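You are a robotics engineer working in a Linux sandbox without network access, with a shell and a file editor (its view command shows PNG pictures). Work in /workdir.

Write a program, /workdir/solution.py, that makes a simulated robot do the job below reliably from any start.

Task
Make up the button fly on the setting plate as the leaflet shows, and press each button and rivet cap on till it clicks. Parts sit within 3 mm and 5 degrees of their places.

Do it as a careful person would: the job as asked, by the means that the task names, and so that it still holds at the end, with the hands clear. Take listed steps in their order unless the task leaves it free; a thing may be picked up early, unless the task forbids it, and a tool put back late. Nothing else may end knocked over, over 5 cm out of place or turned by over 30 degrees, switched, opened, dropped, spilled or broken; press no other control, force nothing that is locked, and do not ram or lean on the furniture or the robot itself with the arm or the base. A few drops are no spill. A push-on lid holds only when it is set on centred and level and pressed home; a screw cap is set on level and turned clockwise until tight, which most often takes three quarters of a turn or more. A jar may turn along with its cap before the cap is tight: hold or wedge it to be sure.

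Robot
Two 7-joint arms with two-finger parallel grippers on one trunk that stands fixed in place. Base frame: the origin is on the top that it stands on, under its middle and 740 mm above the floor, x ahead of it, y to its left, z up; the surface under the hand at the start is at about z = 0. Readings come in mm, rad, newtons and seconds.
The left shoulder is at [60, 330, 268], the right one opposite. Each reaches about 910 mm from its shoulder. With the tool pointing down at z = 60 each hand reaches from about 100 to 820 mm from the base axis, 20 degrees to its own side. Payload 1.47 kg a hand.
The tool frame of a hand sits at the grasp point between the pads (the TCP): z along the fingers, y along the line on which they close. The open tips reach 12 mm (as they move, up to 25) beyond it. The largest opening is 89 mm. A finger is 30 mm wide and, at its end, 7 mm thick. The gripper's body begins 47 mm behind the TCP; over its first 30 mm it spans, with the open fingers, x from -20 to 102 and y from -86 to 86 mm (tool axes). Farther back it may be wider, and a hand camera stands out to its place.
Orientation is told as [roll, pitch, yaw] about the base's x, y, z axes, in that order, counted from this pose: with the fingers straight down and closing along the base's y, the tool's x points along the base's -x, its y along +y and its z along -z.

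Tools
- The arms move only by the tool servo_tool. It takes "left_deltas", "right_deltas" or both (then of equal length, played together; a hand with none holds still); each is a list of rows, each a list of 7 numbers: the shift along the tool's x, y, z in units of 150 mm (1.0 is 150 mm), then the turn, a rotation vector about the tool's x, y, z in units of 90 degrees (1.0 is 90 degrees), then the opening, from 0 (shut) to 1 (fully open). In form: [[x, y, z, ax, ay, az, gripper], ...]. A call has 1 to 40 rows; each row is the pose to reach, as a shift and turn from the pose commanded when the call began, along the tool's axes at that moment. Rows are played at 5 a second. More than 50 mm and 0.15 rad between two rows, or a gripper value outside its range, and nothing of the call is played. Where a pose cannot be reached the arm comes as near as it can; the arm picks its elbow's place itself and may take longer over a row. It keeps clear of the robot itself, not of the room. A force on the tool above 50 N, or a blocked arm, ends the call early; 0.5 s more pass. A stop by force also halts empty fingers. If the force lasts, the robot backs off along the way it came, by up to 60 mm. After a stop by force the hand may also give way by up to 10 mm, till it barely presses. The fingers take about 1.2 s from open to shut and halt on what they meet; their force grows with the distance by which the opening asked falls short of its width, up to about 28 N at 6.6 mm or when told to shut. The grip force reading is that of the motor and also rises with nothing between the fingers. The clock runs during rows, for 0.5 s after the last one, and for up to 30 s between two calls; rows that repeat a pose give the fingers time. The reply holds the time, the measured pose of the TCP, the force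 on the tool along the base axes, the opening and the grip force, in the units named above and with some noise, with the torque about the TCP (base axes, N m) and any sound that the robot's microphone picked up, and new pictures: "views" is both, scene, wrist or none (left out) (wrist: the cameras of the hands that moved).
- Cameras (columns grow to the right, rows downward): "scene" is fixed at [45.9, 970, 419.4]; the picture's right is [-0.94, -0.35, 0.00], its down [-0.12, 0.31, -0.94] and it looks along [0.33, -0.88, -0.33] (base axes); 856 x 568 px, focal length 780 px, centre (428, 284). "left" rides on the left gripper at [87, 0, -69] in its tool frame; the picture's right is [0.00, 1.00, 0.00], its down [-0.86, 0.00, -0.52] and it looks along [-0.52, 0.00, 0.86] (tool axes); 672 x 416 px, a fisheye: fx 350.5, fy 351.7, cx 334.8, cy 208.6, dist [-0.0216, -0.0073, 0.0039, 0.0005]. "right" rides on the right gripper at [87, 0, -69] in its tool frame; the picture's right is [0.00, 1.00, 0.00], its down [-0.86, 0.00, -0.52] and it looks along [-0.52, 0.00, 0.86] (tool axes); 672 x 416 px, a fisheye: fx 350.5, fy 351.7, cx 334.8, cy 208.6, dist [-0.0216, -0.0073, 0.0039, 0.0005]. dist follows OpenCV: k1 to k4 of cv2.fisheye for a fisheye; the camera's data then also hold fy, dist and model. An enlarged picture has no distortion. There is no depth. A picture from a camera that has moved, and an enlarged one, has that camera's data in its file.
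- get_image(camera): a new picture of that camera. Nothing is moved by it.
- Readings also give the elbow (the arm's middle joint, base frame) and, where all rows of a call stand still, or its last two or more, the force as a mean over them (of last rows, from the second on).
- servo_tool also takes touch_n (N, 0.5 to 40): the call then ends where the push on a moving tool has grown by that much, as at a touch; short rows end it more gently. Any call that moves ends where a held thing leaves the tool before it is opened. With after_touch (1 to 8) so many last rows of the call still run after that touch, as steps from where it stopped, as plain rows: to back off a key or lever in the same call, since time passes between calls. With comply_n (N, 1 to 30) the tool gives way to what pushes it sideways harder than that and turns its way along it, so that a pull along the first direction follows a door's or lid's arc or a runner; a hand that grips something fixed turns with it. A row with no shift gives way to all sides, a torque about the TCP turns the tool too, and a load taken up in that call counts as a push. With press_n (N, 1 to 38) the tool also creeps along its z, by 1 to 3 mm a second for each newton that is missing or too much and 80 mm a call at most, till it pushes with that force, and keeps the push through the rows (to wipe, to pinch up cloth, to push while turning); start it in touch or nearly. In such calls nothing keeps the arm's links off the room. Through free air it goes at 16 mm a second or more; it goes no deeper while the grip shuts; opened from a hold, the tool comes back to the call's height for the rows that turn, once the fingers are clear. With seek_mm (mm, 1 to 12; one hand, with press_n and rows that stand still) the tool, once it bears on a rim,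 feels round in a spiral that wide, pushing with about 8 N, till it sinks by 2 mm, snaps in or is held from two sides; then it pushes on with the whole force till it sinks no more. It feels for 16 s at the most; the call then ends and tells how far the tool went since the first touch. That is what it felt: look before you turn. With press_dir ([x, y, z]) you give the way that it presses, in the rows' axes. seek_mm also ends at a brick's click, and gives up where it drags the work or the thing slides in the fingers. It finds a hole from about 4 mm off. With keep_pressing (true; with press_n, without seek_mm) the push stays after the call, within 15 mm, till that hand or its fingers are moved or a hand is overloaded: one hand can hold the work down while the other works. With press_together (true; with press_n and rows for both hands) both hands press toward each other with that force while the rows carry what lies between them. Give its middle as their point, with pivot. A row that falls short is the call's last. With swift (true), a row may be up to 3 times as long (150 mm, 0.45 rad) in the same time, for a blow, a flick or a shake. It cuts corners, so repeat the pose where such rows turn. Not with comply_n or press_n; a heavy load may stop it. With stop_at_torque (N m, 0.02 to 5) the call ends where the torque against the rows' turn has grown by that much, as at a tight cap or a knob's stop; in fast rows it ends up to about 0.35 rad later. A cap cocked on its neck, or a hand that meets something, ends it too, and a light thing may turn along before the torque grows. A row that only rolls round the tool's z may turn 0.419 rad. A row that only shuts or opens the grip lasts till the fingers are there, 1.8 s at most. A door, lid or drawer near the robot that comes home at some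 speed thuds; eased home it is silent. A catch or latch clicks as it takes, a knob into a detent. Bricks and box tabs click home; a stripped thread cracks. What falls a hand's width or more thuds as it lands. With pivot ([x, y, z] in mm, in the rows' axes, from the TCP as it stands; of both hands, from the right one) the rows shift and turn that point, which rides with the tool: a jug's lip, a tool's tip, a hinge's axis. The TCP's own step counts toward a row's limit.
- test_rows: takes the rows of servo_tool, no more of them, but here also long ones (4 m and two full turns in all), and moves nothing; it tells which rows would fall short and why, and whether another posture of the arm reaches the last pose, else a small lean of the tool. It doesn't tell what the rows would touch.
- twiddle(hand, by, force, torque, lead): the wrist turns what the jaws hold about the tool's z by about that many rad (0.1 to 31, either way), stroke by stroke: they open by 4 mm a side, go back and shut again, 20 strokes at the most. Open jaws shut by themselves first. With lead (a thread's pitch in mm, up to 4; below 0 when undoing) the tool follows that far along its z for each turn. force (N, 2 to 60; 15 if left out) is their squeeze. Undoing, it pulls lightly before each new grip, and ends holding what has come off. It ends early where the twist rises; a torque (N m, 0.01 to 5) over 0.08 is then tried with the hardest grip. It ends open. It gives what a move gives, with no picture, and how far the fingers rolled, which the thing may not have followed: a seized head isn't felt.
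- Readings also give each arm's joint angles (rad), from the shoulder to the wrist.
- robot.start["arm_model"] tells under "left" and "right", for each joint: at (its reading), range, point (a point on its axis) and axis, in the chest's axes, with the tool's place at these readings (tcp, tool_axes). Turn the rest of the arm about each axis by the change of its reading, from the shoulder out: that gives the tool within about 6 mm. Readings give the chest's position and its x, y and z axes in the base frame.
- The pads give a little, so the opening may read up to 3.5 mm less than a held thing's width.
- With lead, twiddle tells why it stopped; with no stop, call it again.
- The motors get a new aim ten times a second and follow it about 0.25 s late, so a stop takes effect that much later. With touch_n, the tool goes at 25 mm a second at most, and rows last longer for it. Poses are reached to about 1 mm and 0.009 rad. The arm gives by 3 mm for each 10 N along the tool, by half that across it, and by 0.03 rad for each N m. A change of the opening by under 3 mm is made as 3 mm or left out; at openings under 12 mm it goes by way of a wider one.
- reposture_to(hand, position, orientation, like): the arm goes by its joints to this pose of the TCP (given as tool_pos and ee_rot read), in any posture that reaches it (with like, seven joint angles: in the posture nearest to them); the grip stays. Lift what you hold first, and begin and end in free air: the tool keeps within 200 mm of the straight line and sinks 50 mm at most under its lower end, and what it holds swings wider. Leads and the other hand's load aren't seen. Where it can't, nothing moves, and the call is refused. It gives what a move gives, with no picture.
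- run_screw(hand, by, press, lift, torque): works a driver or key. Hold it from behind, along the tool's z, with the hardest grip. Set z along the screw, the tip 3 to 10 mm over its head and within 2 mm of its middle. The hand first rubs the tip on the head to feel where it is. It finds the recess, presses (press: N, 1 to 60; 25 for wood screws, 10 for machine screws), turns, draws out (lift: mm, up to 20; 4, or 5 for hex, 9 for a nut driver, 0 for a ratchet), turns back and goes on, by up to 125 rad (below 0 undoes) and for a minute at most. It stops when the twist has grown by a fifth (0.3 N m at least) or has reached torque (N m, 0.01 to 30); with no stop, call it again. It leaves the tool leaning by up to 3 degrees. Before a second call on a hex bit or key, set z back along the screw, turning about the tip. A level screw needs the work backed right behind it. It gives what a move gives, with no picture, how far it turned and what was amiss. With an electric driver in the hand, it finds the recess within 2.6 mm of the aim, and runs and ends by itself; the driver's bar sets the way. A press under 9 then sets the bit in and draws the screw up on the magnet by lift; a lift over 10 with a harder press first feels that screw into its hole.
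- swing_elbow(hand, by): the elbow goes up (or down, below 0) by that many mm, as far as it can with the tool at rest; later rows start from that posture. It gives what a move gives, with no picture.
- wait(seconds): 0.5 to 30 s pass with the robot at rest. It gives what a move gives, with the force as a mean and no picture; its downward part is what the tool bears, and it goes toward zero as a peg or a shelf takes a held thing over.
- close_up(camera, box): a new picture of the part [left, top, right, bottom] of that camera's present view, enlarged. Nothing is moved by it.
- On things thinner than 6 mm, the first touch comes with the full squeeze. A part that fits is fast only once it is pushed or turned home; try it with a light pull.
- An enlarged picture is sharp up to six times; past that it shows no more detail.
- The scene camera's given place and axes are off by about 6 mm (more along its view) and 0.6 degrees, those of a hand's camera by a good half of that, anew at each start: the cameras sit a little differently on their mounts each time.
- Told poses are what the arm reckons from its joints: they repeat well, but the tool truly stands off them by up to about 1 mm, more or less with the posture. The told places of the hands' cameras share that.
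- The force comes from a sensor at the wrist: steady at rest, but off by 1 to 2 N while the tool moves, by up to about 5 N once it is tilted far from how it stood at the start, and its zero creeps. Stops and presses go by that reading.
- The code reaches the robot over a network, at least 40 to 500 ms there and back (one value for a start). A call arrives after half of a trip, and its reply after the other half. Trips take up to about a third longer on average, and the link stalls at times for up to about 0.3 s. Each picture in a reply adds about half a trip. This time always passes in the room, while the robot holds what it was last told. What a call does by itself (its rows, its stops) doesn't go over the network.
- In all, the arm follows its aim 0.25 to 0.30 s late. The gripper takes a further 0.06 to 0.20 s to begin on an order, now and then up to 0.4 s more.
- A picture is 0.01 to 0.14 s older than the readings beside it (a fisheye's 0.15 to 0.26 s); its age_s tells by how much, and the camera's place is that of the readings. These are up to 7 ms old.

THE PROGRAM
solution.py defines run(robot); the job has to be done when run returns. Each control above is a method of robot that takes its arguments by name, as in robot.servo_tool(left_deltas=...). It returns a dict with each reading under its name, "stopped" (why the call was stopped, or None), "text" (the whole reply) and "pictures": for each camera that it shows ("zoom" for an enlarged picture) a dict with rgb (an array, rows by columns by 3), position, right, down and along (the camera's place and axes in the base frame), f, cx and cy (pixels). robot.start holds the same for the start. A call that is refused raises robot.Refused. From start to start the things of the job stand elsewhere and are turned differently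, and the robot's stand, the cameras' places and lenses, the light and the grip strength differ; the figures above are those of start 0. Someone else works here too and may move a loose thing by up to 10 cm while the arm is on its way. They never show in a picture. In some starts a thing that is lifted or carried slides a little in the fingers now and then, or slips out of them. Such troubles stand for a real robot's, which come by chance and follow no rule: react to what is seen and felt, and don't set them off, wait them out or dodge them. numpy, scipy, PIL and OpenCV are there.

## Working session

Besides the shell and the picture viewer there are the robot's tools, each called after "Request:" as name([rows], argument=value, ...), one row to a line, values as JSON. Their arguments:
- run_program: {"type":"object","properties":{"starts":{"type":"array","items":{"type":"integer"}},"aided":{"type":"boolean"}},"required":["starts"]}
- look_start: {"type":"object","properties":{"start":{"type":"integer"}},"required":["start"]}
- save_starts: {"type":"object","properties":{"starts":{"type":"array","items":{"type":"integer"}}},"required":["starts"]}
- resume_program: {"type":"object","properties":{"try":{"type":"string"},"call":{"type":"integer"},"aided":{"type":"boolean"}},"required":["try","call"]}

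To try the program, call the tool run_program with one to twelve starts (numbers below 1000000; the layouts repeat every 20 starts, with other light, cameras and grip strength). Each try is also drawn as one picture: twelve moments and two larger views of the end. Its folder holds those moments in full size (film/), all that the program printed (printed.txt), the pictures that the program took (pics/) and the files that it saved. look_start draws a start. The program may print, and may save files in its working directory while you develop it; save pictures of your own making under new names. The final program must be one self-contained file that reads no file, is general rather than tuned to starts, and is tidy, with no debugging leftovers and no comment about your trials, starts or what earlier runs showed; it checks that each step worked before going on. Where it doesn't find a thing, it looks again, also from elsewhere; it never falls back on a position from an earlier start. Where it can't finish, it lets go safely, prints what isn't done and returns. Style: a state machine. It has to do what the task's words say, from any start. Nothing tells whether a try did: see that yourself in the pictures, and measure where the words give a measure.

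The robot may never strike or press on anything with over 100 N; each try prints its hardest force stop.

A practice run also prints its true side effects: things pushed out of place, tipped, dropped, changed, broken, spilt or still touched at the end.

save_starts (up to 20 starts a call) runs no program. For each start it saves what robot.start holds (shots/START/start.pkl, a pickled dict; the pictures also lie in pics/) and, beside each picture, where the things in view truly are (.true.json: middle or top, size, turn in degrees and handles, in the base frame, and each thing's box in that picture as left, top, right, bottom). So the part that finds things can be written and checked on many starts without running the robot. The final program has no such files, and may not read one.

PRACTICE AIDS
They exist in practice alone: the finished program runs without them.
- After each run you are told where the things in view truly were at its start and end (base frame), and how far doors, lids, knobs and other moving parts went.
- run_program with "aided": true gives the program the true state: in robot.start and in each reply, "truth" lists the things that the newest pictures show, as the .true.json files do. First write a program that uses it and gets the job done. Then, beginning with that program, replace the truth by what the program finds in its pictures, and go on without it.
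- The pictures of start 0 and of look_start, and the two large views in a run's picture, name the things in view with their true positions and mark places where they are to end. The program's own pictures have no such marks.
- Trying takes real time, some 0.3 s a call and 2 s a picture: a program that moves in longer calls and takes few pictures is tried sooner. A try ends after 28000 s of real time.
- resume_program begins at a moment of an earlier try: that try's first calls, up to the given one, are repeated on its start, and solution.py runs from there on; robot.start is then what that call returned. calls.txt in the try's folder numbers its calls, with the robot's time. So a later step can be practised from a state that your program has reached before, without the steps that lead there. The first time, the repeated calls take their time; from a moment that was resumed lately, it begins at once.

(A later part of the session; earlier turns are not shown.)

```bash
cd /workdir; cat dev/src/70_job.py
```

```text
# --------------------------------------------------------------------------------------------
# The job
# --------------------------------------------------------------------------------------------

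# Shifts in the tool's axes, tried in turn for a part that doesn't go in.
SIDESTEPS = np.array([(0, 0, 0), (0.7, 0, 0), (-0.7, 0, 0), (1.4, 0, 0), (-1.4, 0, 0),
                      (0, 0.7, 0), (0, -0.7, 0)])
FLAT_RELEASE = 3.0  # denim and patch are let go this high on the pins, with the fingertips clear
PRESS_FORCES = (8, 13, 17, 21, 25, 29, 33, 37, 41, 43)
CAP_PINCH = 17  # pushed harder than this, a cap slides between the pads
PRESS_TRAVEL = 2.6  # a part that goes farther without a click is sliding between the pads
SETBACKS_A_SEAT = 14


class Seat:
    """Where a part belongs, in the plate's frame, and the part once it is there."""

    def __init__(self, shape, place, height):
        self.shape, self.place, self.part = shape, shift((*place, height)), None


def leaflet_seats():
    stack = DENIM.thickness + PATCH.thickness
    return ([Seat(TACK, place, -RECESS) for place in ROW]
            + [Seat(POST, place, -RECESS) for place in PAIR]
            + [Seat(DENIM, ROW[0], DENIM.thickness), Seat(PATCH, np.mean(PAIR, axis=0), stack)]
            + [Seat(BUTTON, place, DENIM.thickness) for place in ROW]
            + [Seat(CAP, place, stack) for place in PAIR])


class Job:
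    """The state machine. Each state is a method that gives the next state, or raises Setback."""

    def __init__(self, robot):
        self.arms = [Arm(robot, "right"), Arm(robot, "left")]
        self.bench = Bench(np.array([arm.chain.shoulder for arm in self.arms]))
        self.planner = Planner(self.bench, self.arms)
        self.finder = Finder(self.bench, self.planner)
        self.seats, self.uncalibrated = leaflet_seats(), list(self.arms)
        self.overview = self.seat = self.part = self.grip = self.in_hand = self.target = None
        self.last_seen, self.setbacks = None, collections.Counter()
        self.glances = self.tries = 0
        self.presses = 0  # left for the button or cap that sits on its pin

    def run(self):
        state = self.survey
        while state:
            try:
                state = state()
            except (Setback, ValueError, IndexError, TypeError, cv2.error) as setback:
                print(f"{state.__name__}: {setback}")
                if isinstance(setback, NoWay) and self.in_hand is None and not self.presses:
                    self.part = None  # it lies where it lay
                state = None if state == self.finish else self._unless_spent(self.recover)

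    def _unless_spent(self, state):
        """Count a setback against the seat in work, and go on unless there were too many."""
        self.setbacks[self.seat] += 1
        return state if self.setbacks[self.seat] < SETBACKS_A_SEAT else self.finish

    # ---- getting ready

    def survey(self):
        """Find the plate and the mat from high up."""
        for arm in self.arms:
            arm.move(opening=0)
        for distance, side in itertools.product((490, 380), (80, 200, -40)):
            point = np.array([320.0, side, 0.0])
            arm = self.planner.look_at(point, distance, 10 * DEGREE, arms=self.arms[:1],
                                       penalty=lambda eyes, _: (point[0] - eyes[:, 0]) / 10)
            self.overview = arm, arm.shot()
            if self.finder.find_plate(*self.overview):
                return self.calibrate
        raise Setback("the setting plate is not to be seen")

    def calibrate(self):
        """Touch the plate with one hand for its height, then look at the rings all round."""
        arm, plate = self.uncalibrated[0], self.bench.plate
        bare = apply(plate.pose, BARE_SPOT)
        leaning = DOWN @ turn("y", 6 * DEGREE) @ turn("x", 5 * DEGREE)
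        on_corner = shift(-min(apply(leaning, finger_points(0, 0)), key=UP.dot)) @ leaning
        _, pose, hover = self.planner.lowering(
            arm, shift(bare) @ turn("z", full_turn(24)) @ on_corner, arm.load, 0)
        self.planner.travel(arm, hover)
        if not arm.move((raised(pose, 4), 5), (raised(pose, -5), 0.3), touch=TOUCH):
            raise Setback("the plate is not where it was seen")
        arm.correct(UP * (pose - arm.pose)[2, 3])
        arm.move((hover, 15))
        self.finder.calibrate(arm, sets_frame=arm is self.arms[0])
        self.finder.find_plate(*self.overview)
        self.uncalibrated.remove(arm)
        self.last_seen = plate.middle
        return self.calibrate if self.uncalibrated else self.search

    def inspect(self):
        """See whether the uppermost parts on the plate still sit right; put the records right."""
        bench = self.bench
        top = bench.fitted[-1].shape if bench.fitted else TACK
        seats = [seat for seat in self.seats if (seat.part or seat is self.seat)
                 and seat.shape in (PINS if top in PINS else (top,))]
        if not seats or top in (BUTTON, CAP):
            return self.search
        places = np.array([(bench.plate.pose @ seat.place)[:3, 3] for seat in seats])
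        middles = places + bench.plate.pose[:3, :3] @ top.middle
        middle = (middles.min(axis=0) + middles.max(axis=0)) / 2
        arm = self.planner.look_at(middle, 210, 25 * DEGREE)
        following = self.search
        for seat, place, filled in zip(seats, places, self.finder.inspect(arm, seats)):
            if filled and not seat.part:
                bench.loose = [old for old in bench.loose if length(old.pose[:3, 3] - place) > 8]
                self._fill(seat)
            elif filled is False and seat.part:
                print(f"inspect: a {seat.shape.name} has left its seat")
                bench.fitted.remove(seat.part)
                bench.loose.append(seat.part)
                seat.part, following = None, self.search if top in PINS else self.inspect
        return following

    def search(self):
        """Look for all the parts that are still needed and not known."""
        if not self.bench.leaflet:
            self.finder.find_leaflet()
        self.finder.search(self.last_seen, self._missing)
        shape = self._open_seats()[0].shape
        if not any(part.shape is shape for part in self.bench.loose):
            raise Setback(f"no {shape.name} is to be found")
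        return self.choose

    def _fill(self, seat):
        seat.part = Part(seat.shape, self.bench.plate.pose @ seat.place)
        self.bench.fitted.append(seat.part)

    def _open_seats(self):
        return [seat for seat in self.seats if seat.part is None]

    def _missing(self):
        needed = collections.Counter(seat.shape for seat in self._open_seats())
        return needed - collections.Counter(part.shape for part in self.bench.loose)

    # ---- taking a part

    def choose(self):
        """Choose a part for the next seat, the arm and the grip. What lies in the way is first."""
        self.seat, self.part, self.glances = self._open_seats()[0], None, 0
        for arm in self.arms:
            arm.clicked = False
        work = Solids(Part(DENIM, raised(self.bench.plate.pose, 9)).blocks())
        parts = ([part for part in self.bench.loose
                  if part.shape in SMALL and work.distance(part.middle) < part.shape.radius + 3]
                 or [part for part in self.bench.loose if part.shape is self.seat.shape])
        if not parts:
            return self.search
        self.grip = self._best_grip(parts)
        self.part = self.grip.part if self.grip else parts[0]
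        return self.approach if self.grip and self.grip.direct else self.study

    def _best_grip(self, parts):
        """The best grip from which a part can be fitted; else the best to set it down with."""
        shape, seat = self.seat.shape, self.bench.plate.pose @ self.seat.place
        best = None
        for direct in (True, False):
            for grip in filter(None, (self.planner.grip(arm, part, direct)
                                      for arm in self.arms for part in parts)):
                if direct and grip.part.shape is shape:
                    in_hand = inverse(grip.pose) @ grip.part.pose
                    cost = self.planner.fitting(grip.arm, shape, seat, in_hand, grip.width)[0]
                    grip.direct, grip.cost = np.isfinite(cost), grip.cost + min(cost, REGRIP_COST)
                grip.cost += 4 * grip.arm.parked
                best = grip if not best or grip.cost < best.cost else best
            if best and best.cost < REGRIP_COST:
                break
        return best

    def _regrip(self, shows):
        """Choose the grip again, now that the part has been looked at."""
        if not shows:
            raise Setback(f"the {self.part.shape.name} is no longer where it was")
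        self.grip = self._best_grip([self.part])
        if not self.grip:
            raise Setback(f"there is no way to take the {self.part.shape.name}")

    def study(self):
        """Look at a part that can't be fitted as it lies from two sides."""
        self._regrip(self.finder.study(self.part))
        return self.approach

    def approach(self):
        """Hover over the part, look at it again, and settle the grip."""
        grip, part, arm, shape = self.grip, self.part, self.grip.arm, self.part.shape
        self.planner.travel(arm, grip.hover)
        arm.move(opening=opening_for(grip.width), hold=2)
        view = self.finder.look(arm, apply(part.pose, shape.cloud), 12, without=part)
        self._regrip(self.finder.refit(part, view))
        self.glances += 1
        if part.shape is not shape:
            return self.retry
        change = inverse(grip.hover) @ self.grip.hover
        if self.grip.arm is arm and length(change[:3, 3]) < 15 and np.trace(change) > 3.9:
            return self.pick
        if self.glances > 2:
            self.planner.travel(self.grip.arm, self.grip.hover)
            return self.pick
        return self.approach

    def pick(self):
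        """Come down round the part, shut the fingers on it and lift it."""
        grip, part, arm = self.grip, self.part, self.grip.arm
        self.planner.tried.append(grip.pose)
        arm.move((grip.hover, 5), (grip.pose @ shift(-4 * UP), 4), (grip.pose, 1),
                 opening=opening_for(grip.width), touch=3)
        if length((arm.pose - grip.pose)[:3, 3]) > 2:
            raise Setback(f"the fingers met something beside the {part.shape.name}")
        arm.move(opening=0 if part.shape in SMALL else grip.width - 7)
        if not self._holding():
            raise Setback(f"the fingers read {arm.width} mm on the {part.shape.name}")
        miss = (inverse(arm.pose) @ grip.pose)[:3, 3] * (1, 0, 1)  # the pads centre it
        self._carry(shift(miss) @ inverse(grip.pose) @ part.pose)
        self.bench.loose.remove(part)
        self.last_seen, self.tries = part.middle, 0
        self._lift(arm)
        self._confirm_hold()
        return self.carry if grip.direct else self.set_down

    def _holding(self):
        return abs(self.grip.arm.width - self.grip.width) < 1.2 + 0.03 * self.grip.width

    def _confirm_hold(self):
        if not self._holding():
            raise Setback(f"the {self.part.shape.name} has left the fingers")
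        self.last_seen = self.grip.arm.pose[:3, 3]

    def _carry(self, in_hand):
        """Note how the part sits in the hand, or with None that the hand is empty."""
        self.in_hand = in_hand
        held = in_hand is not None
        self.grip.arm.load = apply(in_hand, self.part.shape.cloud) if held else np.zeros((0, 3))

    @staticmethod
    def _lift(arm):
        rise = HOVER - lowest(arm.aim, np.vstack([arm.load, finger_points(arm.width, arm.width)]))
        if rise > 4:
            arm.move((raised(arm.aim, 4), 2), (raised(arm.aim, rise), 10))

    def _let_go(self):
        """Open the fingers round the part, which becomes a loose one again, and lift them."""
        arm, part = self.grip.arm, self.part
        part.pose, part.views = arm.pose @ self.in_hand, []
        self.bench.loose.append(part)
        self._carry(None)
        widest = 2 * part.shape.radius + 3 if part.shape in SMALL else 0
        arm.move(opening=max(opening_for(self.grip.width), widest))
        self._lift(arm)

    def set_down(self):
        """Stand the part on a free spot, to take it again better."""
        arm, shape = self.grip.arm, self.part.shape
        cost, pose, hover = self.planner.setting_down(arm, shape, self.in_hand)
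        if not np.isfinite(cost):
            raise Setback(f"there is no free spot for the {shape.name}")
        self.planner.travel(arm, hover)
        self._confirm_hold()
        arm.move((raised(pose, 4), 5), (raised(pose, -4), 0.6), touch=TOUCH)
        if shape in SMALL and (arm.pose - pose)[2, 3] > 7 and len(self.planner.taken) < 3:
            self.planner.taken.append(apply(pose @ self.in_hand, shape.middle))
            raise Setback(f"something lies where the {shape.name} was to stand")
        self._let_go()
        if shape in SMALL:
            foot = self.part.middle * (1, 1, 0)
            self.part.pose = shift(foot + UP * self.bench.level_at(foot))
        return self.retry

    def retry(self):
        self.part = None
        return self._unless_spent(self.inspect)

    # ---- fitting it

    def carry(self):
        """Take the part over its seat."""
        arm, shape = self.grip.arm, self.part.shape
        self.target = self.bench.plate.pose @ self.seat.place
        cost, _, hover = self.planner.fitting(arm, shape, self.target, self.in_hand, arm.width)
        if not np.isfinite(cost):
            return self.set_down
        self.planner.travel(arm, hover)
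        self._confirm_hold()
        return self.align

    def _fitted_pose(self):
        """The tool's pose, nearest to its present one, that has the part in its seat."""
        yaw = yaw_of(inverse(self.target) @ self.grip.arm.aim @ self.in_hand)
        if self.part.shape not in SMALL:
            yaw = np.pi * round(yaw / np.pi)
        return self.target @ turn("z", yaw) @ inverse(self.in_hand)

    def align(self):
        """From close over the seat, see a pin's recess, or how another part sits in the fingers."""
        arm, shape = self.grip.arm, self.part.shape
        arm.move((raised(self._fitted_pose(), 22 if shape in SMALL else 48), 8), hold=2)
        self._confirm_hold()
        view = self.finder.look(arm, np.vstack([apply(arm.pose, arm.load),
                                                apply(self.target, shape.cloud)]), 10)
        if shape in PINS:
            view.screens.blocks += Part(shape, arm.pose @ self.in_hand).blocks()
            recess = self.finder.recess_in(view, self.seat)
            self.target = self.target if recess is None else recess
        else:
            seen = self.finder.held_in(view, arm, shape, self.in_hand)
            slide = shift(apply(seen, shape.middle) - apply(self.in_hand, shape.middle))
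            self._carry(slide @ self.in_hand if shape in SMALL else seen)
        return self.lower

    def lower(self):
        """Come down onto the seat, and judge by the height reached whether the part went in."""
        arm, shape = self.grip.arm, self.part.shape
        pose = self._fitted_pose() @ shift(SIDESTEPS[self.tries] * (1 if shape in SMALL else 1.6))
        clear, step = (RECESS + 1.5, 0.4) if shape in PINS else (12, 0.8)
        arm.descend(pose, (clear + 8, clear + 4, clear), step,
                    -2.5 if shape in SMALL else FLAT_RELEASE)
        self._confirm_hold()
        gap = (arm.pose - pose)[2, 3]
        if gap < (0.9 + 0.3 * bool(self.tries) if shape in PINS else 4.6):
            if shape in (BUTTON, CAP):
                self.presses = 3
                return self.press
            self._let_go()
            return self.check
        self.tries += 1
        if self.tries == len(SIDESTEPS):
            raise Setback(f"the {shape.name} stops {gap:.1f} mm above its seat")
        return self.align

    def _push(self, most=np.inf):
        """Push harder step by step till it clicks. The arm gives way by swinging up about its
        shoulder, so the aim goes down along that arc."""
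        arm, start = self.grip.arm, self.grip.arm.pose
        lever = start[:3, 3] - arm.chain.shoulder
        dip = np.cross(UP, lever) / length(lever[:2]) ** 2  # the swing that lowers it by 1 mm
        unloaded, give, sunk = arm.force[2] - TOUCH / 2, 0.45, start
        for force in PRESS_FORCES:
            if arm.clicked or force > most or (start - sunk)[2, 3] > PRESS_TRAVEL:
                break
            swing = force * give * dip
            aim = nudged(sunk, np.cross(swing, lever), 0.7 * swing, sunk[:3, 3])
            arm.move((aim, 1), hold=2, trim=0)
            give = np.clip((arm.pose - aim)[2, 3] / max(arm.force[2] - unloaded, 4), 0.2, 0.8)
            sunk = raised(start, (arm.pose - start)[2, 3])
        arm.move((raised(sunk, 0.3), 3), trim=0)

    def press(self):
        """Press the button or cap home as it is held."""
        self._push(CAP_PINCH if self.part.shape is CAP else np.inf)
        self._let_go()
        return self.press_on_top

    def press_on_top(self):
        """Unless it has clicked, press it home with the shut fingertips."""
        arm, shape = self.grip.arm, self.part.shape
        if arm.clicked:
            return self.tick_off
        self.presses -= 1
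        top = (shift(self.target[:3, 3] + (shape.height + finger_reach(0)) * UP)
               @ turn("z", yaw_of(arm.aim @ DOWN)) @ DOWN)
        arm.move(opening=0)
        arm.descend(top, (11, 7, 4), 0.4, -2.5)
        if not -1.5 < (arm.pose - top)[2, 3] < 3:
            self.presses = 0
            raise Setback(f"the {shape.name} does not sit on its pin")
        self._push()
        home = (arm.pose - top)[2, 3] < 0
        self._lift(arm)
        if not (arm.clicked or home and not self.presses):
            raise Setback(f"the {shape.name} did not click")
        return self.tick_off

    def check(self):
        """See that the part sits in its seat."""
        if self.finder.inspect(self.grip.arm, [self.seat], self.part)[0]:
            return self.tick_off
        print(f"check: the {self.part.shape.name} does not sit right")
        return self.retry

    def tick_off(self):
        self.bench.loose.remove(self.part)
        self._fill(self.seat)
        self.part, self.presses, seats = None, 0, self._open_seats()
        if not seats:
            return self.finish
        return self.inspect if seats[0].shape is DENIM else self.choose

    # ---- when something went wrong, and the end

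    def recover(self):
        """Lift the hands clear, and forget what is no longer sure."""
        for arm in self.arms:
            arm.rest()
        if self.in_hand is not None:
            if self.presses:
                self._let_go()
            elif self._holding():
                self._lift(self.grip.arm)
                return self.set_down
            else:
                self._carry(None)
                self.last_seen = (self.last_seen + self.grip.arm.pose[:3, 3]) / 2
        for arm in self.arms:
            if arm.width > arm.opening + 1:
                arm.move(opening=min(arm.width + 8, FULL_OPENING))
            self._lift(arm)
        if self.presses:
            return self.press_on_top
        if self.part in self.bench.loose:
            self.bench.loose.remove(self.part)
            self.last_seen = self.part.middle
        self.part = None
        return self.survey if self.uncalibrated else self.inspect

    def finish(self):
        """Put down what is still held, take the hands away, and tell what is left undone."""
        with contextlib.suppress(Setback):
            if self.in_hand is not None:
                arm = self.grip.arm
                drop = min(lowest(arm.aim, arm.load) + 3, 150)
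                arm.move((raised(arm.aim, -drop), max(1, drop / 38)), touch=TOUCH)
                self._let_go()
        for arm in self.arms:
            with contextlib.suppress(Setback):
                self._lift(arm)
                self.planner.park(arm)
        undone = collections.Counter(seat.shape.name for seat in self._open_seats())
        print("Not fitted: " + ", ".join(f"{count} x {name}" for name, count in undone.items())
              if undone else "The button fly is made up.")


def run(robot):
    Job(robot).run()
```

```bash
cd /workdir; ls runs | wc -l; grep -il "force" runs/*/printed.txt | head -20; grep -i -B1 -A1 "force" runs/01*/printed.txt | cut -c1-260 | head -60
```

```text
90
runs/002_start0/printed.txt
runs/003_start2/printed.txt
runs/004_start2/printed.txt
runs/005_start2/printed.txt
runs/012_start35/printed.txt
runs/012_start40/printed.txt
runs/014_start32/printed.txt
runs/015_start71/printed.txt
runs/015_start74/printed.txt
runs/012_start35/printed.txt:press_on_top: stopped in row 11 (right hand): the force on the tool passed its limit at 68 N (the readings are from after the stop); the commanded pose is now the measured one
runs/012_start35/printed.txt-lower: the rivet cap stops 6.0 mm above its seat
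--
runs/012_start40/printed.txt:calibrate: stopped in row 15 (left hand): the force on the tool passed its limit at 50 N (the readings are from after the stop); the commanded pose is now the measured one
runs/012_start40/printed.txt-pick: the left hand fell short
--
runs/014_start32/printed.txt:lower: stopped in row 17 (right hand): the force on the tool passed its limit at 170 N (the readings are from after the stop); the commanded pose is now the measured one
runs/014_start32/printed.txt-lower: the leather patch stops 9.0 mm above its seat
--
runs/015_start71/printed.txt:calibrate: stopped in row 25 (left hand): the force on the tool passed its limit at 50 N (the readings are from after the stop); the commanded pose is now the measured one
runs/015_start71/printed.txt-pick: stopped in row 6 (left hand): the held thing left the tool; the commanded pose is now the measured one
--
runs/015_start74/printed.txt:lower: stopped in row 14 (left hand): the force on the tool passed its limit at 50 N (the readings are from after the stop); the commanded pose is now the measured one
runs/015_start74/printed.txt-approach: the tack is no longer where it was
```

```bash
cd /workdir; cat dev/src/90_debug.py; cat dev/build.sh; cat dev/ed.py; ls runs/015_start71; ls dev
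```

```text
# ---------------- development only ----------------
import pickle, time, traceback
np.set_printoptions(suppress=True, precision=2, linewidth=250)
_S = {'job': None, 'n': 0, 'clock': 0, 't0': time.time()}
def _log(*a):
    with open('log.txt', 'a') as f: print('%6.1f' % _S['clock'], *a, file=f)
def _plain(x):
    if isinstance(x, View): return ('View', x.n)
    if isinstance(x, (Turned, Flat)): return ('Shape', x.name)
    if isinstance(x, Block): return ('Block', x.to_own, x.half, x.rounding)
    if isinstance(x, Part): return ('Part', x.shape.name, x.pose, [v.n for v in x.views])
    if isinstance(x, Match): return ('Match', x.shape.name, x.pose, x.share, x.evidence)
    if isinstance(x, Seat): return ('Seat', x.shape.name, x.place)
    if isinstance(x, Arm): return ('Arm', {k: v for k, v in vars(x).items() if k not in ('robot', 'chain', 'lens')})
    if isinstance(x, (list, tuple)): return [_plain(y) for y in x]
    if isinstance(x, dict) or callable(x) or np.size(x) > 9999: return None
    return x
def _short(x):
    if isinstance(x, View): return 'v%d' % x.n
    if isinstance(x, (Turned, Flat)): return x.name
    if isinstance(x, Seat): return 'seat'
    if isinstance(x, Arm): return x.side
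    if isinstance(x, Grip): return 'grip(%s %s direct=%s w=%s cost=%.1f lean=%.0f inhand=%s)' % (x.arm.side, _short(x.part), x.direct, x.width, x.cost, tilt_of(x.pose @ DOWN) / DEGREE, _short(inverse(x.pose) @ x.part.pose))
    if isinstance(x, (Part, Match)): return '%s%s/%.0f' % (x.shape.name, apply(x.pose, x.shape.middle), tilt_of(x.pose) / DEGREE) + (' s=%.2f e=%.0f' % (x.share, x.evidence) if isinstance(x, Match) else '')
    if isinstance(x, (list, tuple)): return '[' + ' '.join(_short(y) for y in x) + ']'
    if isinstance(x, np.ndarray) and x.shape == (4, 4): return '%s z%s' % (x[:3, 3], np.array2string(x[:3, 2], precision=3))
    if isinstance(x, dict) or callable(x) or np.size(x) > 99: return '.'
    return str(x)
def _trace(cls, name):
    raw = cls.__dict__[name]; static = isinstance(raw, staticmethod); f = getattr(cls, name)
    def g(*a, **k):
        args = a if static else a[1:]
        b = _S['job'].bench
        rec = [name, _plain(args), {key: _plain(v) for key, v in vars(b).items()}]
        text = _short(args); t = time.time()
        r = f(*a, **k)
        _log('    ', name, text, '->', _short(r), '(%.1fs)' % (time.time() - t))
        with open('events.pkl', 'ab') as o: pickle.dump(rec + [None if isinstance(r, Grip) else _plain(r)], o)
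        return r
    setattr(cls, name, staticmethod(g) if static else g)
for _n in ('identify', 'identify_flat', 'recess_in', 'held_in', 'is_seated', 'refit', 'find_plate', 'find_leaflet', '_sight_fingertips', '_scan', '_new_spots'): _trace(Finder, _n)
_trace(Job, '_best_grip')
_vi = View.__init__
def _view_init(self, picture, camera, screens):
    _vi(self, picture, camera, screens); _S['n'] += 1; self.n = _S['n']
    with open('views.pkl', 'ab') as o: pickle.dump((self.n, {k: v for k, v in picture.items() if k != 'rgb'}, camera, _plain(screens.blocks)), o)
View.__init__ = _view_init
_ac = Arm._call
def _call(self, control, **k):
    try: r = _ac(self, control, **k)
    except Setback as e: _log('        REFUSED', self.side, self.joints, np.array(k.get('like', 0)), np.array(k.get('position', 0)), e); raise
    _S['calls'] = _S.get('calls', 0) + 1
    if 'clock' in r and self.side + '_tool_pos' in r:
        _S['clock'] = r['clock']; s = self.side + '_'
        _log('        #%d' % _S['calls'], control[:6], self.side, np.array(r[s + 'tool_pos']) + self.bias, 'rot', r[s + 'ee_rot'], 'F', r[s + 'contact_force'], 'w', r[s + 'width'], (r['stopped'] or '')[:110],
             *[l for l in r['text'].splitlines() if 'heard' in l], *(['q', np.array(r[s + 'joint angles']), 'dq %.2f' % abs(np.array(k['like']) - r[s + 'joint angles']).max()] if 'like' in k else []))
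    return r
Arm._call = _call
_am = Arm.move
def _move(self, *legs, **k):
    if legs and (k.get('touch') or k.get('trim') == 0): _log('          aim', legs[-1][0][:3, 3], Rotation.from_matrix((legs[-1][0] @ DOWN)[:3, :3]).as_euler('xyz').round(3).tolist())
    return _am(self, *legs, **k)
Arm.move = _move
_ls = least_squares
def least_squares(f, x, **k):
    s = _ls(f, x, **k); _log('     BA', s.x, 'rms %.3f max %.2f n %d' % (np.sqrt((s.fun ** 2).mean() * 1.5), abs(s.fun).max(), len(s.fun))); return s
def _state(name):
    f = getattr(Job, name)
    def g(self):
        _log(name.upper(), 'real %.0f' % (time.time() - _S['t0']))
        try: return f(self)
        except Setback as e: _log('  SETBACK', name, e); raise
        except Exception: _log(traceback.format_exc()); raise
    g.__name__ = name; setattr(Job, name, g)
for _n in [n for n in vars(Job) if not n.startswith('_') and n != 'run']: _state(_n)
def run(robot):
    _S['job'] = job = Job(robot)
    pickle.dump({k: v for k, v in robot.start.items()}, open('start.pkl', 'wb'))
    job.run()
    print('clock %.0f real %.0f views %d' % (_S['clock'], time.time() - _S['t0'], _S['n']))
#!/bin/bash
# usage: build.sh [debug files...]  (no args = final build)
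cd /workdir/dev/src
cat 00_head.py 10_shapes.py 20_vision.py 30_bench.py 40_arm.py 50_plan.py 60_find.py 70_job.py "$@" > /workdir/solution.py
python -m py_compile /workdir/solution.py && wc -l /workdir/solution.py
def sub(f,a,b):
    p='/workdir/dev/src/'+f; s=open(p).read(); assert s.count(a)==1,(f,a,s.count(a)); open(p,'w').write(s.replace(a,b))
def between(f,a,b,new):
    "replace from the start of a up to (not including) b"
    p='/workdir/dev/src/'+f; s=open(p).read(); assert s.count(a)==1,(f,a,s.count(a)); i=s.index(a); j=s.index(b,i+1) if b else len(s); open(p,'w').write(s[:i]+new+s[j:])
calls.txt
events.pkl
film
film.png
log.txt
pics
printed.txt
solution.py
start.pkl
views.pkl
ba.py
base.py
build.sh
cal11.pkl
cal4.pkl
e1.py
e13.py
e15.py
e16.py
e17.py
e18.py
e2.py
e3.py
e4.py
e5.py
e6.py
e7.py
ed.py
env.py
kin.py
m1.png
m2.png
m3.png
mont.py
obs.pkl
p0.txt
p1.txt
p2.txt
pic.py
prof.py
replay.py
sph.py
src
src_007
src_008
src_010b
src_012
src_014
src_015
t_42.py
t_base.py
t_cal.py
t_cal2.py
t_cal3.py
t_den.py
t_fing.py
t_flat.py
t_flat15.py
t_furn.py
t_gap.py
t_give.py
t_h.py
t_h2.py
t_h3.py
t_hall.py
t_hand.py
t_ids.py
t_leaf.py
t_low.py
t_low2.py
t_mat.py
t_ng.py
t_ng2.py
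t_plan.py
t_press.py
t_prof.py
t_rect.py
t_ref.py
t_ref2.py
t_ref3.py
t_reid.py
t_ring.py
t_route.py
t_sd.py
t_seat.py
t_small.py
t_spots.py
t_stuck.py
t_v.py
t_vp.py
t_wall.py
t_x.py
t_zb.py
t_zb2.py
truth.py
```

```bash
cd /workdir; for r in 012_start40 015_start71 015_start74 014_start32 012_start35; do echo == $r; grep -n -B6 -A3 "passed its limit" runs/$r/log.txt | cut -c1-250 | head -14; done; cat dev/t_zb.py dev/t_zb2.py dev/t_gap.py
```

```text
== 012_start40
24-  42.8      BA [-1.17 -1.23  7.28 -1.57 -0.53 -0.56  1.3  -6.37 -2.52] rms 0.147 max 0.79 n 111
25-  42.8      find_plate [right [. [339.   79.7 394.6] z[ 0.24  -0.001 -0.971] [ 0.9  -0.03  0.17  1.64 -0.21  1.42  1.09] 0.0]] -> True (0.5s)
26-  42.8 CALIBRATE real 47
27-  47.0         #26 repost right [ 527.2  -302.    397.94] rot [-0.096, -0.038, -0.759] F [-0.2, -0.1, -0.1] w 0.0  q [ 1.17  0.08 -1.11  1.5  -0.02  1.65 -2.33] dq 0.10
28-  49.6         #27 repost left [237.1  98.6  74.4] rot [-0.002, -0.002, -0.002] F [0.1, 0.2, 0.0] w 0.0  q [ 0.92 -0.31 -0.01  2.86 -0.    0.59 -2.22] dq 0.01
29-  49.6           aim [236.91  99.65  40.74] [0.0, 0.0, 0.0]
30:  53.3         #28 servo_ left [237.5  98.5  45.8] rot [0.002, 0.002, 0.002] F [-0.1, -0.3, 1.1] w 0.0 stopped in row 15 (left hand): the force on the tool passed its limit at 50 N (the readings are from after the
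31:  53.3   SETBACK calibrate stopped in row 15 (left hand): the force on the tool passed its limit at 50 N (the readings are from after the stop); the commanded pose is now the measured one
32-  53.3 RECOVER real 55
33-  54.6         #29 wait right [ 527.1  -302.1   398.04] rot [-0.096, -0.038, -0.759] F [-0.3, -0.1, -0.1] w 0.0 
34-  56.0         #30 wait left [237.5  98.5  45.8] rot [0.002, 0.002, 0.002] F [-0.5, -0.3, 1.2] w 0.0 
== 015_start71
24-  40.2      BA [ 2.03 -2.12  0.72 -0.34 -0.07 -1.44  2.64 -0.49  1.6 ] rms 0.053 max 0.13 n 102
25-  40.2      find_plate [right [. [336.5  80.8 394.4] z[ 0.242  0.003 -0.97 ] [ 0.94 -0.03  0.13  1.65 -0.21  1.41  1.09] 0.0]] -> True (0.5s)
26-  40.2 CALIBRATE real 105
27-  43.2         #26 repost right [ 527.   -303.2   399.48] rot [-0.091, -0.042, -0.847] F [0.3, -0.1, -0.2] w 0.0  q [ 1.16  0.08 -1.12  1.5  -0.01  1.65 -2.25] dq 0.10
28-  45.6         #27 repost left [286.5  42.3  76.6] rot [-0.086, 0.105, -0.002] F [0.0, 0.0, 0.0] w 0.0  q [ 0.89 -0.06 -0.04  2.6   0.23  0.61 -2.48] dq 0.04
29-  45.6           aim [286.73  42.23  42.68] [-0.087, 0.105, 0.0]
30:  51.0         #28 servo_ left [287.   42.5  47.6] rot [-0.086, 0.101, 0.0] F [0.4, 0.2, -0.2] w 3.5 stopped in row 25 (left hand): the force on the tool passed its limit at 50 N (the readings are from after the
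31:  51.0   SETBACK calibrate stopped in row 25 (left hand): the force on the tool passed its limit at 50 N (the readings are from after the stop); the commanded pose is now the measured one
32-  51.0 RECOVER real 129
33-  52.1         #29 wait right [ 527.4  -302.7   398.98] rot [-0.092, -0.042, -0.845] F [-0.1, -0.2, -0.3] w 0.0 
34-  53.3         #30 wait left [286.9  42.4  47.2] rot [-0.087, 0.103, 0.0] F [0.2, 0.4, 0.9] w 0.0 
== 015_start74
193- 197.9         #133 servo_ left [313.08 114.75  57.98] rot [0.0, -0.002, 1.747] F [0.4, -0.7, 0.3] w 2.9 
194- 197.9           aim [312.82 114.94  54.38] [-0.0, -0.0, 1.747]
195- 198.9         #134 servo_ left [313.08 115.55  54.88] rot [0.0, -0.002, 1.749] F [0.5, -0.7, 0.3] w 2.9 
196- 198.9           aim [312.82 114.94  50.38] [-0.0, -0.0, 1.747]
197- 199.9         #135 servo_ left [312.98 114.55  50.68] rot [0.0, -0.002, 1.747] F [0.5, -0.6, 0.6] w 2.9 
198- 199.9           aim [312.82 114.94  44.38] [-0.0, -0.0, 1.747]
199: 203.2         #136 servo_ left [312.68 114.85  46.38] rot [0.0, 0.006, 1.747] F [-0.1, 0.3, 1.3] w 2.9 stopped in row 14 (left hand): the force on the tool passed its limit at 50 N (the readings are from after the
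200: 203.2   SETBACK lower stopped in row 14 (left hand): the force on the tool passed its limit at 50 N (the readings are from after the stop); the commanded pose is now the measured one
201- 203.2 RECOVER real 547
202- 204.3         #137 wait right [ 526.6  -302.9   398.68] rot [-0.089, -0.05, -0.916] F [0.1, 0.1, -0.1] w 0.0 
203- 205.4         #138 wait left [312.68 114.85  46.38] rot [-0.002, 0.007, 1.747] F [0.1, 0.0, 0.0] w 2.9 
== 014_start32
456- 410.2         #265 servo_ right [249.   230.9   63.32] rot [-0.005, -0.019, -1.573] F [-0.7, -0.5, -0.5] w 68.0 
457- 410.2           aim [249.22 230.83  59.18] [-0.006, -0.019, -1.57]
458- 411.2         #266 servo_ right [249.3  230.8   58.62] rot [-0.005, -0.019, -1.573] F [-0.6, -0.7, -0.8] w 68.0 
459- 411.2           aim [249.22 230.83  55.18] [-0.006, -0.019, -1.57]
460- 412.2         #267 servo_ right [249.3  230.7   55.42] rot [-0.005, -0.019, -1.564] F [-0.5, -0.4, -0.8] w 68.0 
461- 412.2           aim [249.22 230.83  40.68] [-0.006, -0.019, -1.57]
462: 416.5         #268 servo_ right [250.4  232.3   51.62] rot [0.005, -0.011, -1.571] F [-0.2, 0.9, 4.6] w 68.3 stopped in row 17 (right hand): the force on the tool passed its limit at 170 N (the readings are from after t
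463: 416.5   SETBACK lower stopped in row 17 (right hand): the force on the tool passed its limit at 170 N (the readings are from after the stop); the commanded pose is now the measured one
464- 416.5 RECOVER real 719
465- 417.6         #269 wait right [250.   231.8   52.12] rot [0.0, -0.014, -1.573] F [0.0, 0.2, 2.4] w 68.3 
466- 418.6         #270 wait left [500.71 487.13 398.42] rot [0.014, 0.099, -0.627] F [-0.3, 0.0, 0.3] w 55.1 
== 012_start35
742- 835.0         #402 servo_ right [319.7  180.5   60.54] rot [0.002, 0.0, 2.622] F [0.7, 1.1, 0.5] w 0.0 stopped in row 20 (right hand): the force on the tool changed by as much as was asked; the commanded pose now 
743- 835.0           aim [319.7  180.5   58.44] [0.002, 0.0, 2.622]
744- 836.9         #403 servo_ right [319.9  180.4   60.24] rot [0.0, 0.0, 2.622] F [0.8, 0.8, 2.6] w 0.0 
745- 836.9           aim [319.62 181.02  54.84] [0.006, -0.0, 2.622]
746- 839.0         #404 servo_ right [320.3  181.5   59.94] rot [-0.003, 0.001, 2.62] F [0.9, 0.1, 7.1] w 0.0 
747- 839.0           aim [318.66 179.54  46.29] [0.021, -0.002, 2.622]
748: 842.2         #405 servo_ right [322.   182.3   60.84] rot [0.004, 0.002, 2.618] F [1.0, -0.4, 3.0] w 0.0 stopped in row 11 (right hand): the force on the tool passed its limit at 68 N (the readings are from after th
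749: 842.2   SETBACK press_on_top stopped in row 11 (right hand): the force on the tool passed its limit at 68 N (the readings are from after the stop); the commanded pose is now the measured one
750- 842.2 RECOVER real 1398
751- 843.6         #406 wait right [322.1  182.5   60.94] rot [0.002, 0.0, 2.618] F [1.0, -0.6, 3.0] w 0.0 
752- 845.0         #407 wait left [500.78 487.62 398.44] rot [-0.042, 0.094, -1.171] F [-0.6, 0.1, -0.4] w 27.7 
import re,glob,numpy as np,os
B={'right':[], 'left':[]}
for f in sorted(glob.glob('/workdir/runs/01[2345]*/log.txt')):
    L=open(f).read().splitlines(); state=None; o={}
    for i,l in enumerate(L):
        m=re.match(r'\s*[\d.]+ ([A-Z_]+) real',l)
        if m: state=m.group(1)
        if state=='CALIBRATE' and 'as much as was asked' in l:
            a=float(re.search(r'aim \[([^\]]+)\]',L[i-1]).group(1).split()[2]); z=float(re.search(r'\[([^\]]+)\]',l).group(1).split()[2])
            s='left' if ' left ' in l else 'right'; o.setdefault(s,round(a+5-z,2))
    for s in o: B[s].append(o[s])
for s in B: print(s,len(B[s]),np.mean(B[s]).round(2),np.std(B[s]).round(2),sorted(B[s]))
import re,glob,numpy as np,os,collections
G=collections.defaultdict(list)
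for f in sorted(glob.glob('/workdir/runs/01[2345]*/log.txt')):
    L=open(f).read().splitlines(); state=None; o={}
    for i,l in enumerate(L):
        m=re.search(r'-> grip\((\w+) ([a-z ]+)\[',l)
        if m: name=m.group(2)
        m=re.match(r'\s*[\d.]+ ([A-Z_]+) real',l)
        if m: state=m.group(1)
        if 'as much as was asked' in l and ' aim ' in L[i-1]:
            a=float(re.search(r'aim \[([^\]]+)\]',L[i-1]).group(1).split()[2]); z=float(re.search(r'\[([^\]]+)\]',l).group(1).split()[2])
            s='left' if ' left ' in l else 'right'
            if state=='CALIBRATE': o[s]=o.get(s,0)+a+5-z
            if state in('LOWER','PRESS_ON_TOP'): G[(state,'pin' if name in('tack','rivet post') else name)].append((z-a-2.5,z-a-2.5-o[s]+.4))
for k,v in G.items():
    v=np.array(v)
    if k[1] in('denim','leather patch'): continue
    print(k,len(v))
    for j in (0,1): print('   ',np.histogram(v[:,j],np.arange(-1.5,3.01,.2))[0], 'sd',v[(v[:,0]<(.6 if k[1]=='pin' else 2))&(v[:,0]>-1),j].std().round(2))
print('   ',np.arange(-1.4,3,.2).round(1))
import re,glob,sys,numpy as np,collections
G=collections.defaultdict(list)
for f in sorted(glob.glob('/workdir/runs/%s/log.txt'%sys.argv[1])):
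    L=open(f).read().splitlines(); name=None; state=None
    for i,l in enumerate(L):
        m=re.search(r'-> grip\((\w+) ([a-z ]+)\[',l)
        if m: name=m.group(2); side=m.group(1)
        m=re.match(r'\s*[\d.]+ ([A-Z_]+) real',l)
        if m:
            if state in('LOWER','SET_DOWN') and last: G[(state,name)].append(last)
            state=m.group(1); last=None
        if state in('LOWER','SET_DOWN') and 'as much as was asked' in l and ' aim ' in L[i-1]:
            a=float(re.search(r'aim \[([^\]]+)\]',L[i-1]).group(1).split()[2]); z=float(re.search(r'\[([^\]]+)\]',l).group(1).split()[2])
            last=round(z-a-(2.5 if state=='LOWER' else 4),1)
for k,v in G.items(): print(k,len(v),np.quantile(v,[0,.05,.25,.5,.75,.95,1]).round(2), sorted(v) if len(v)<50 else '')
```

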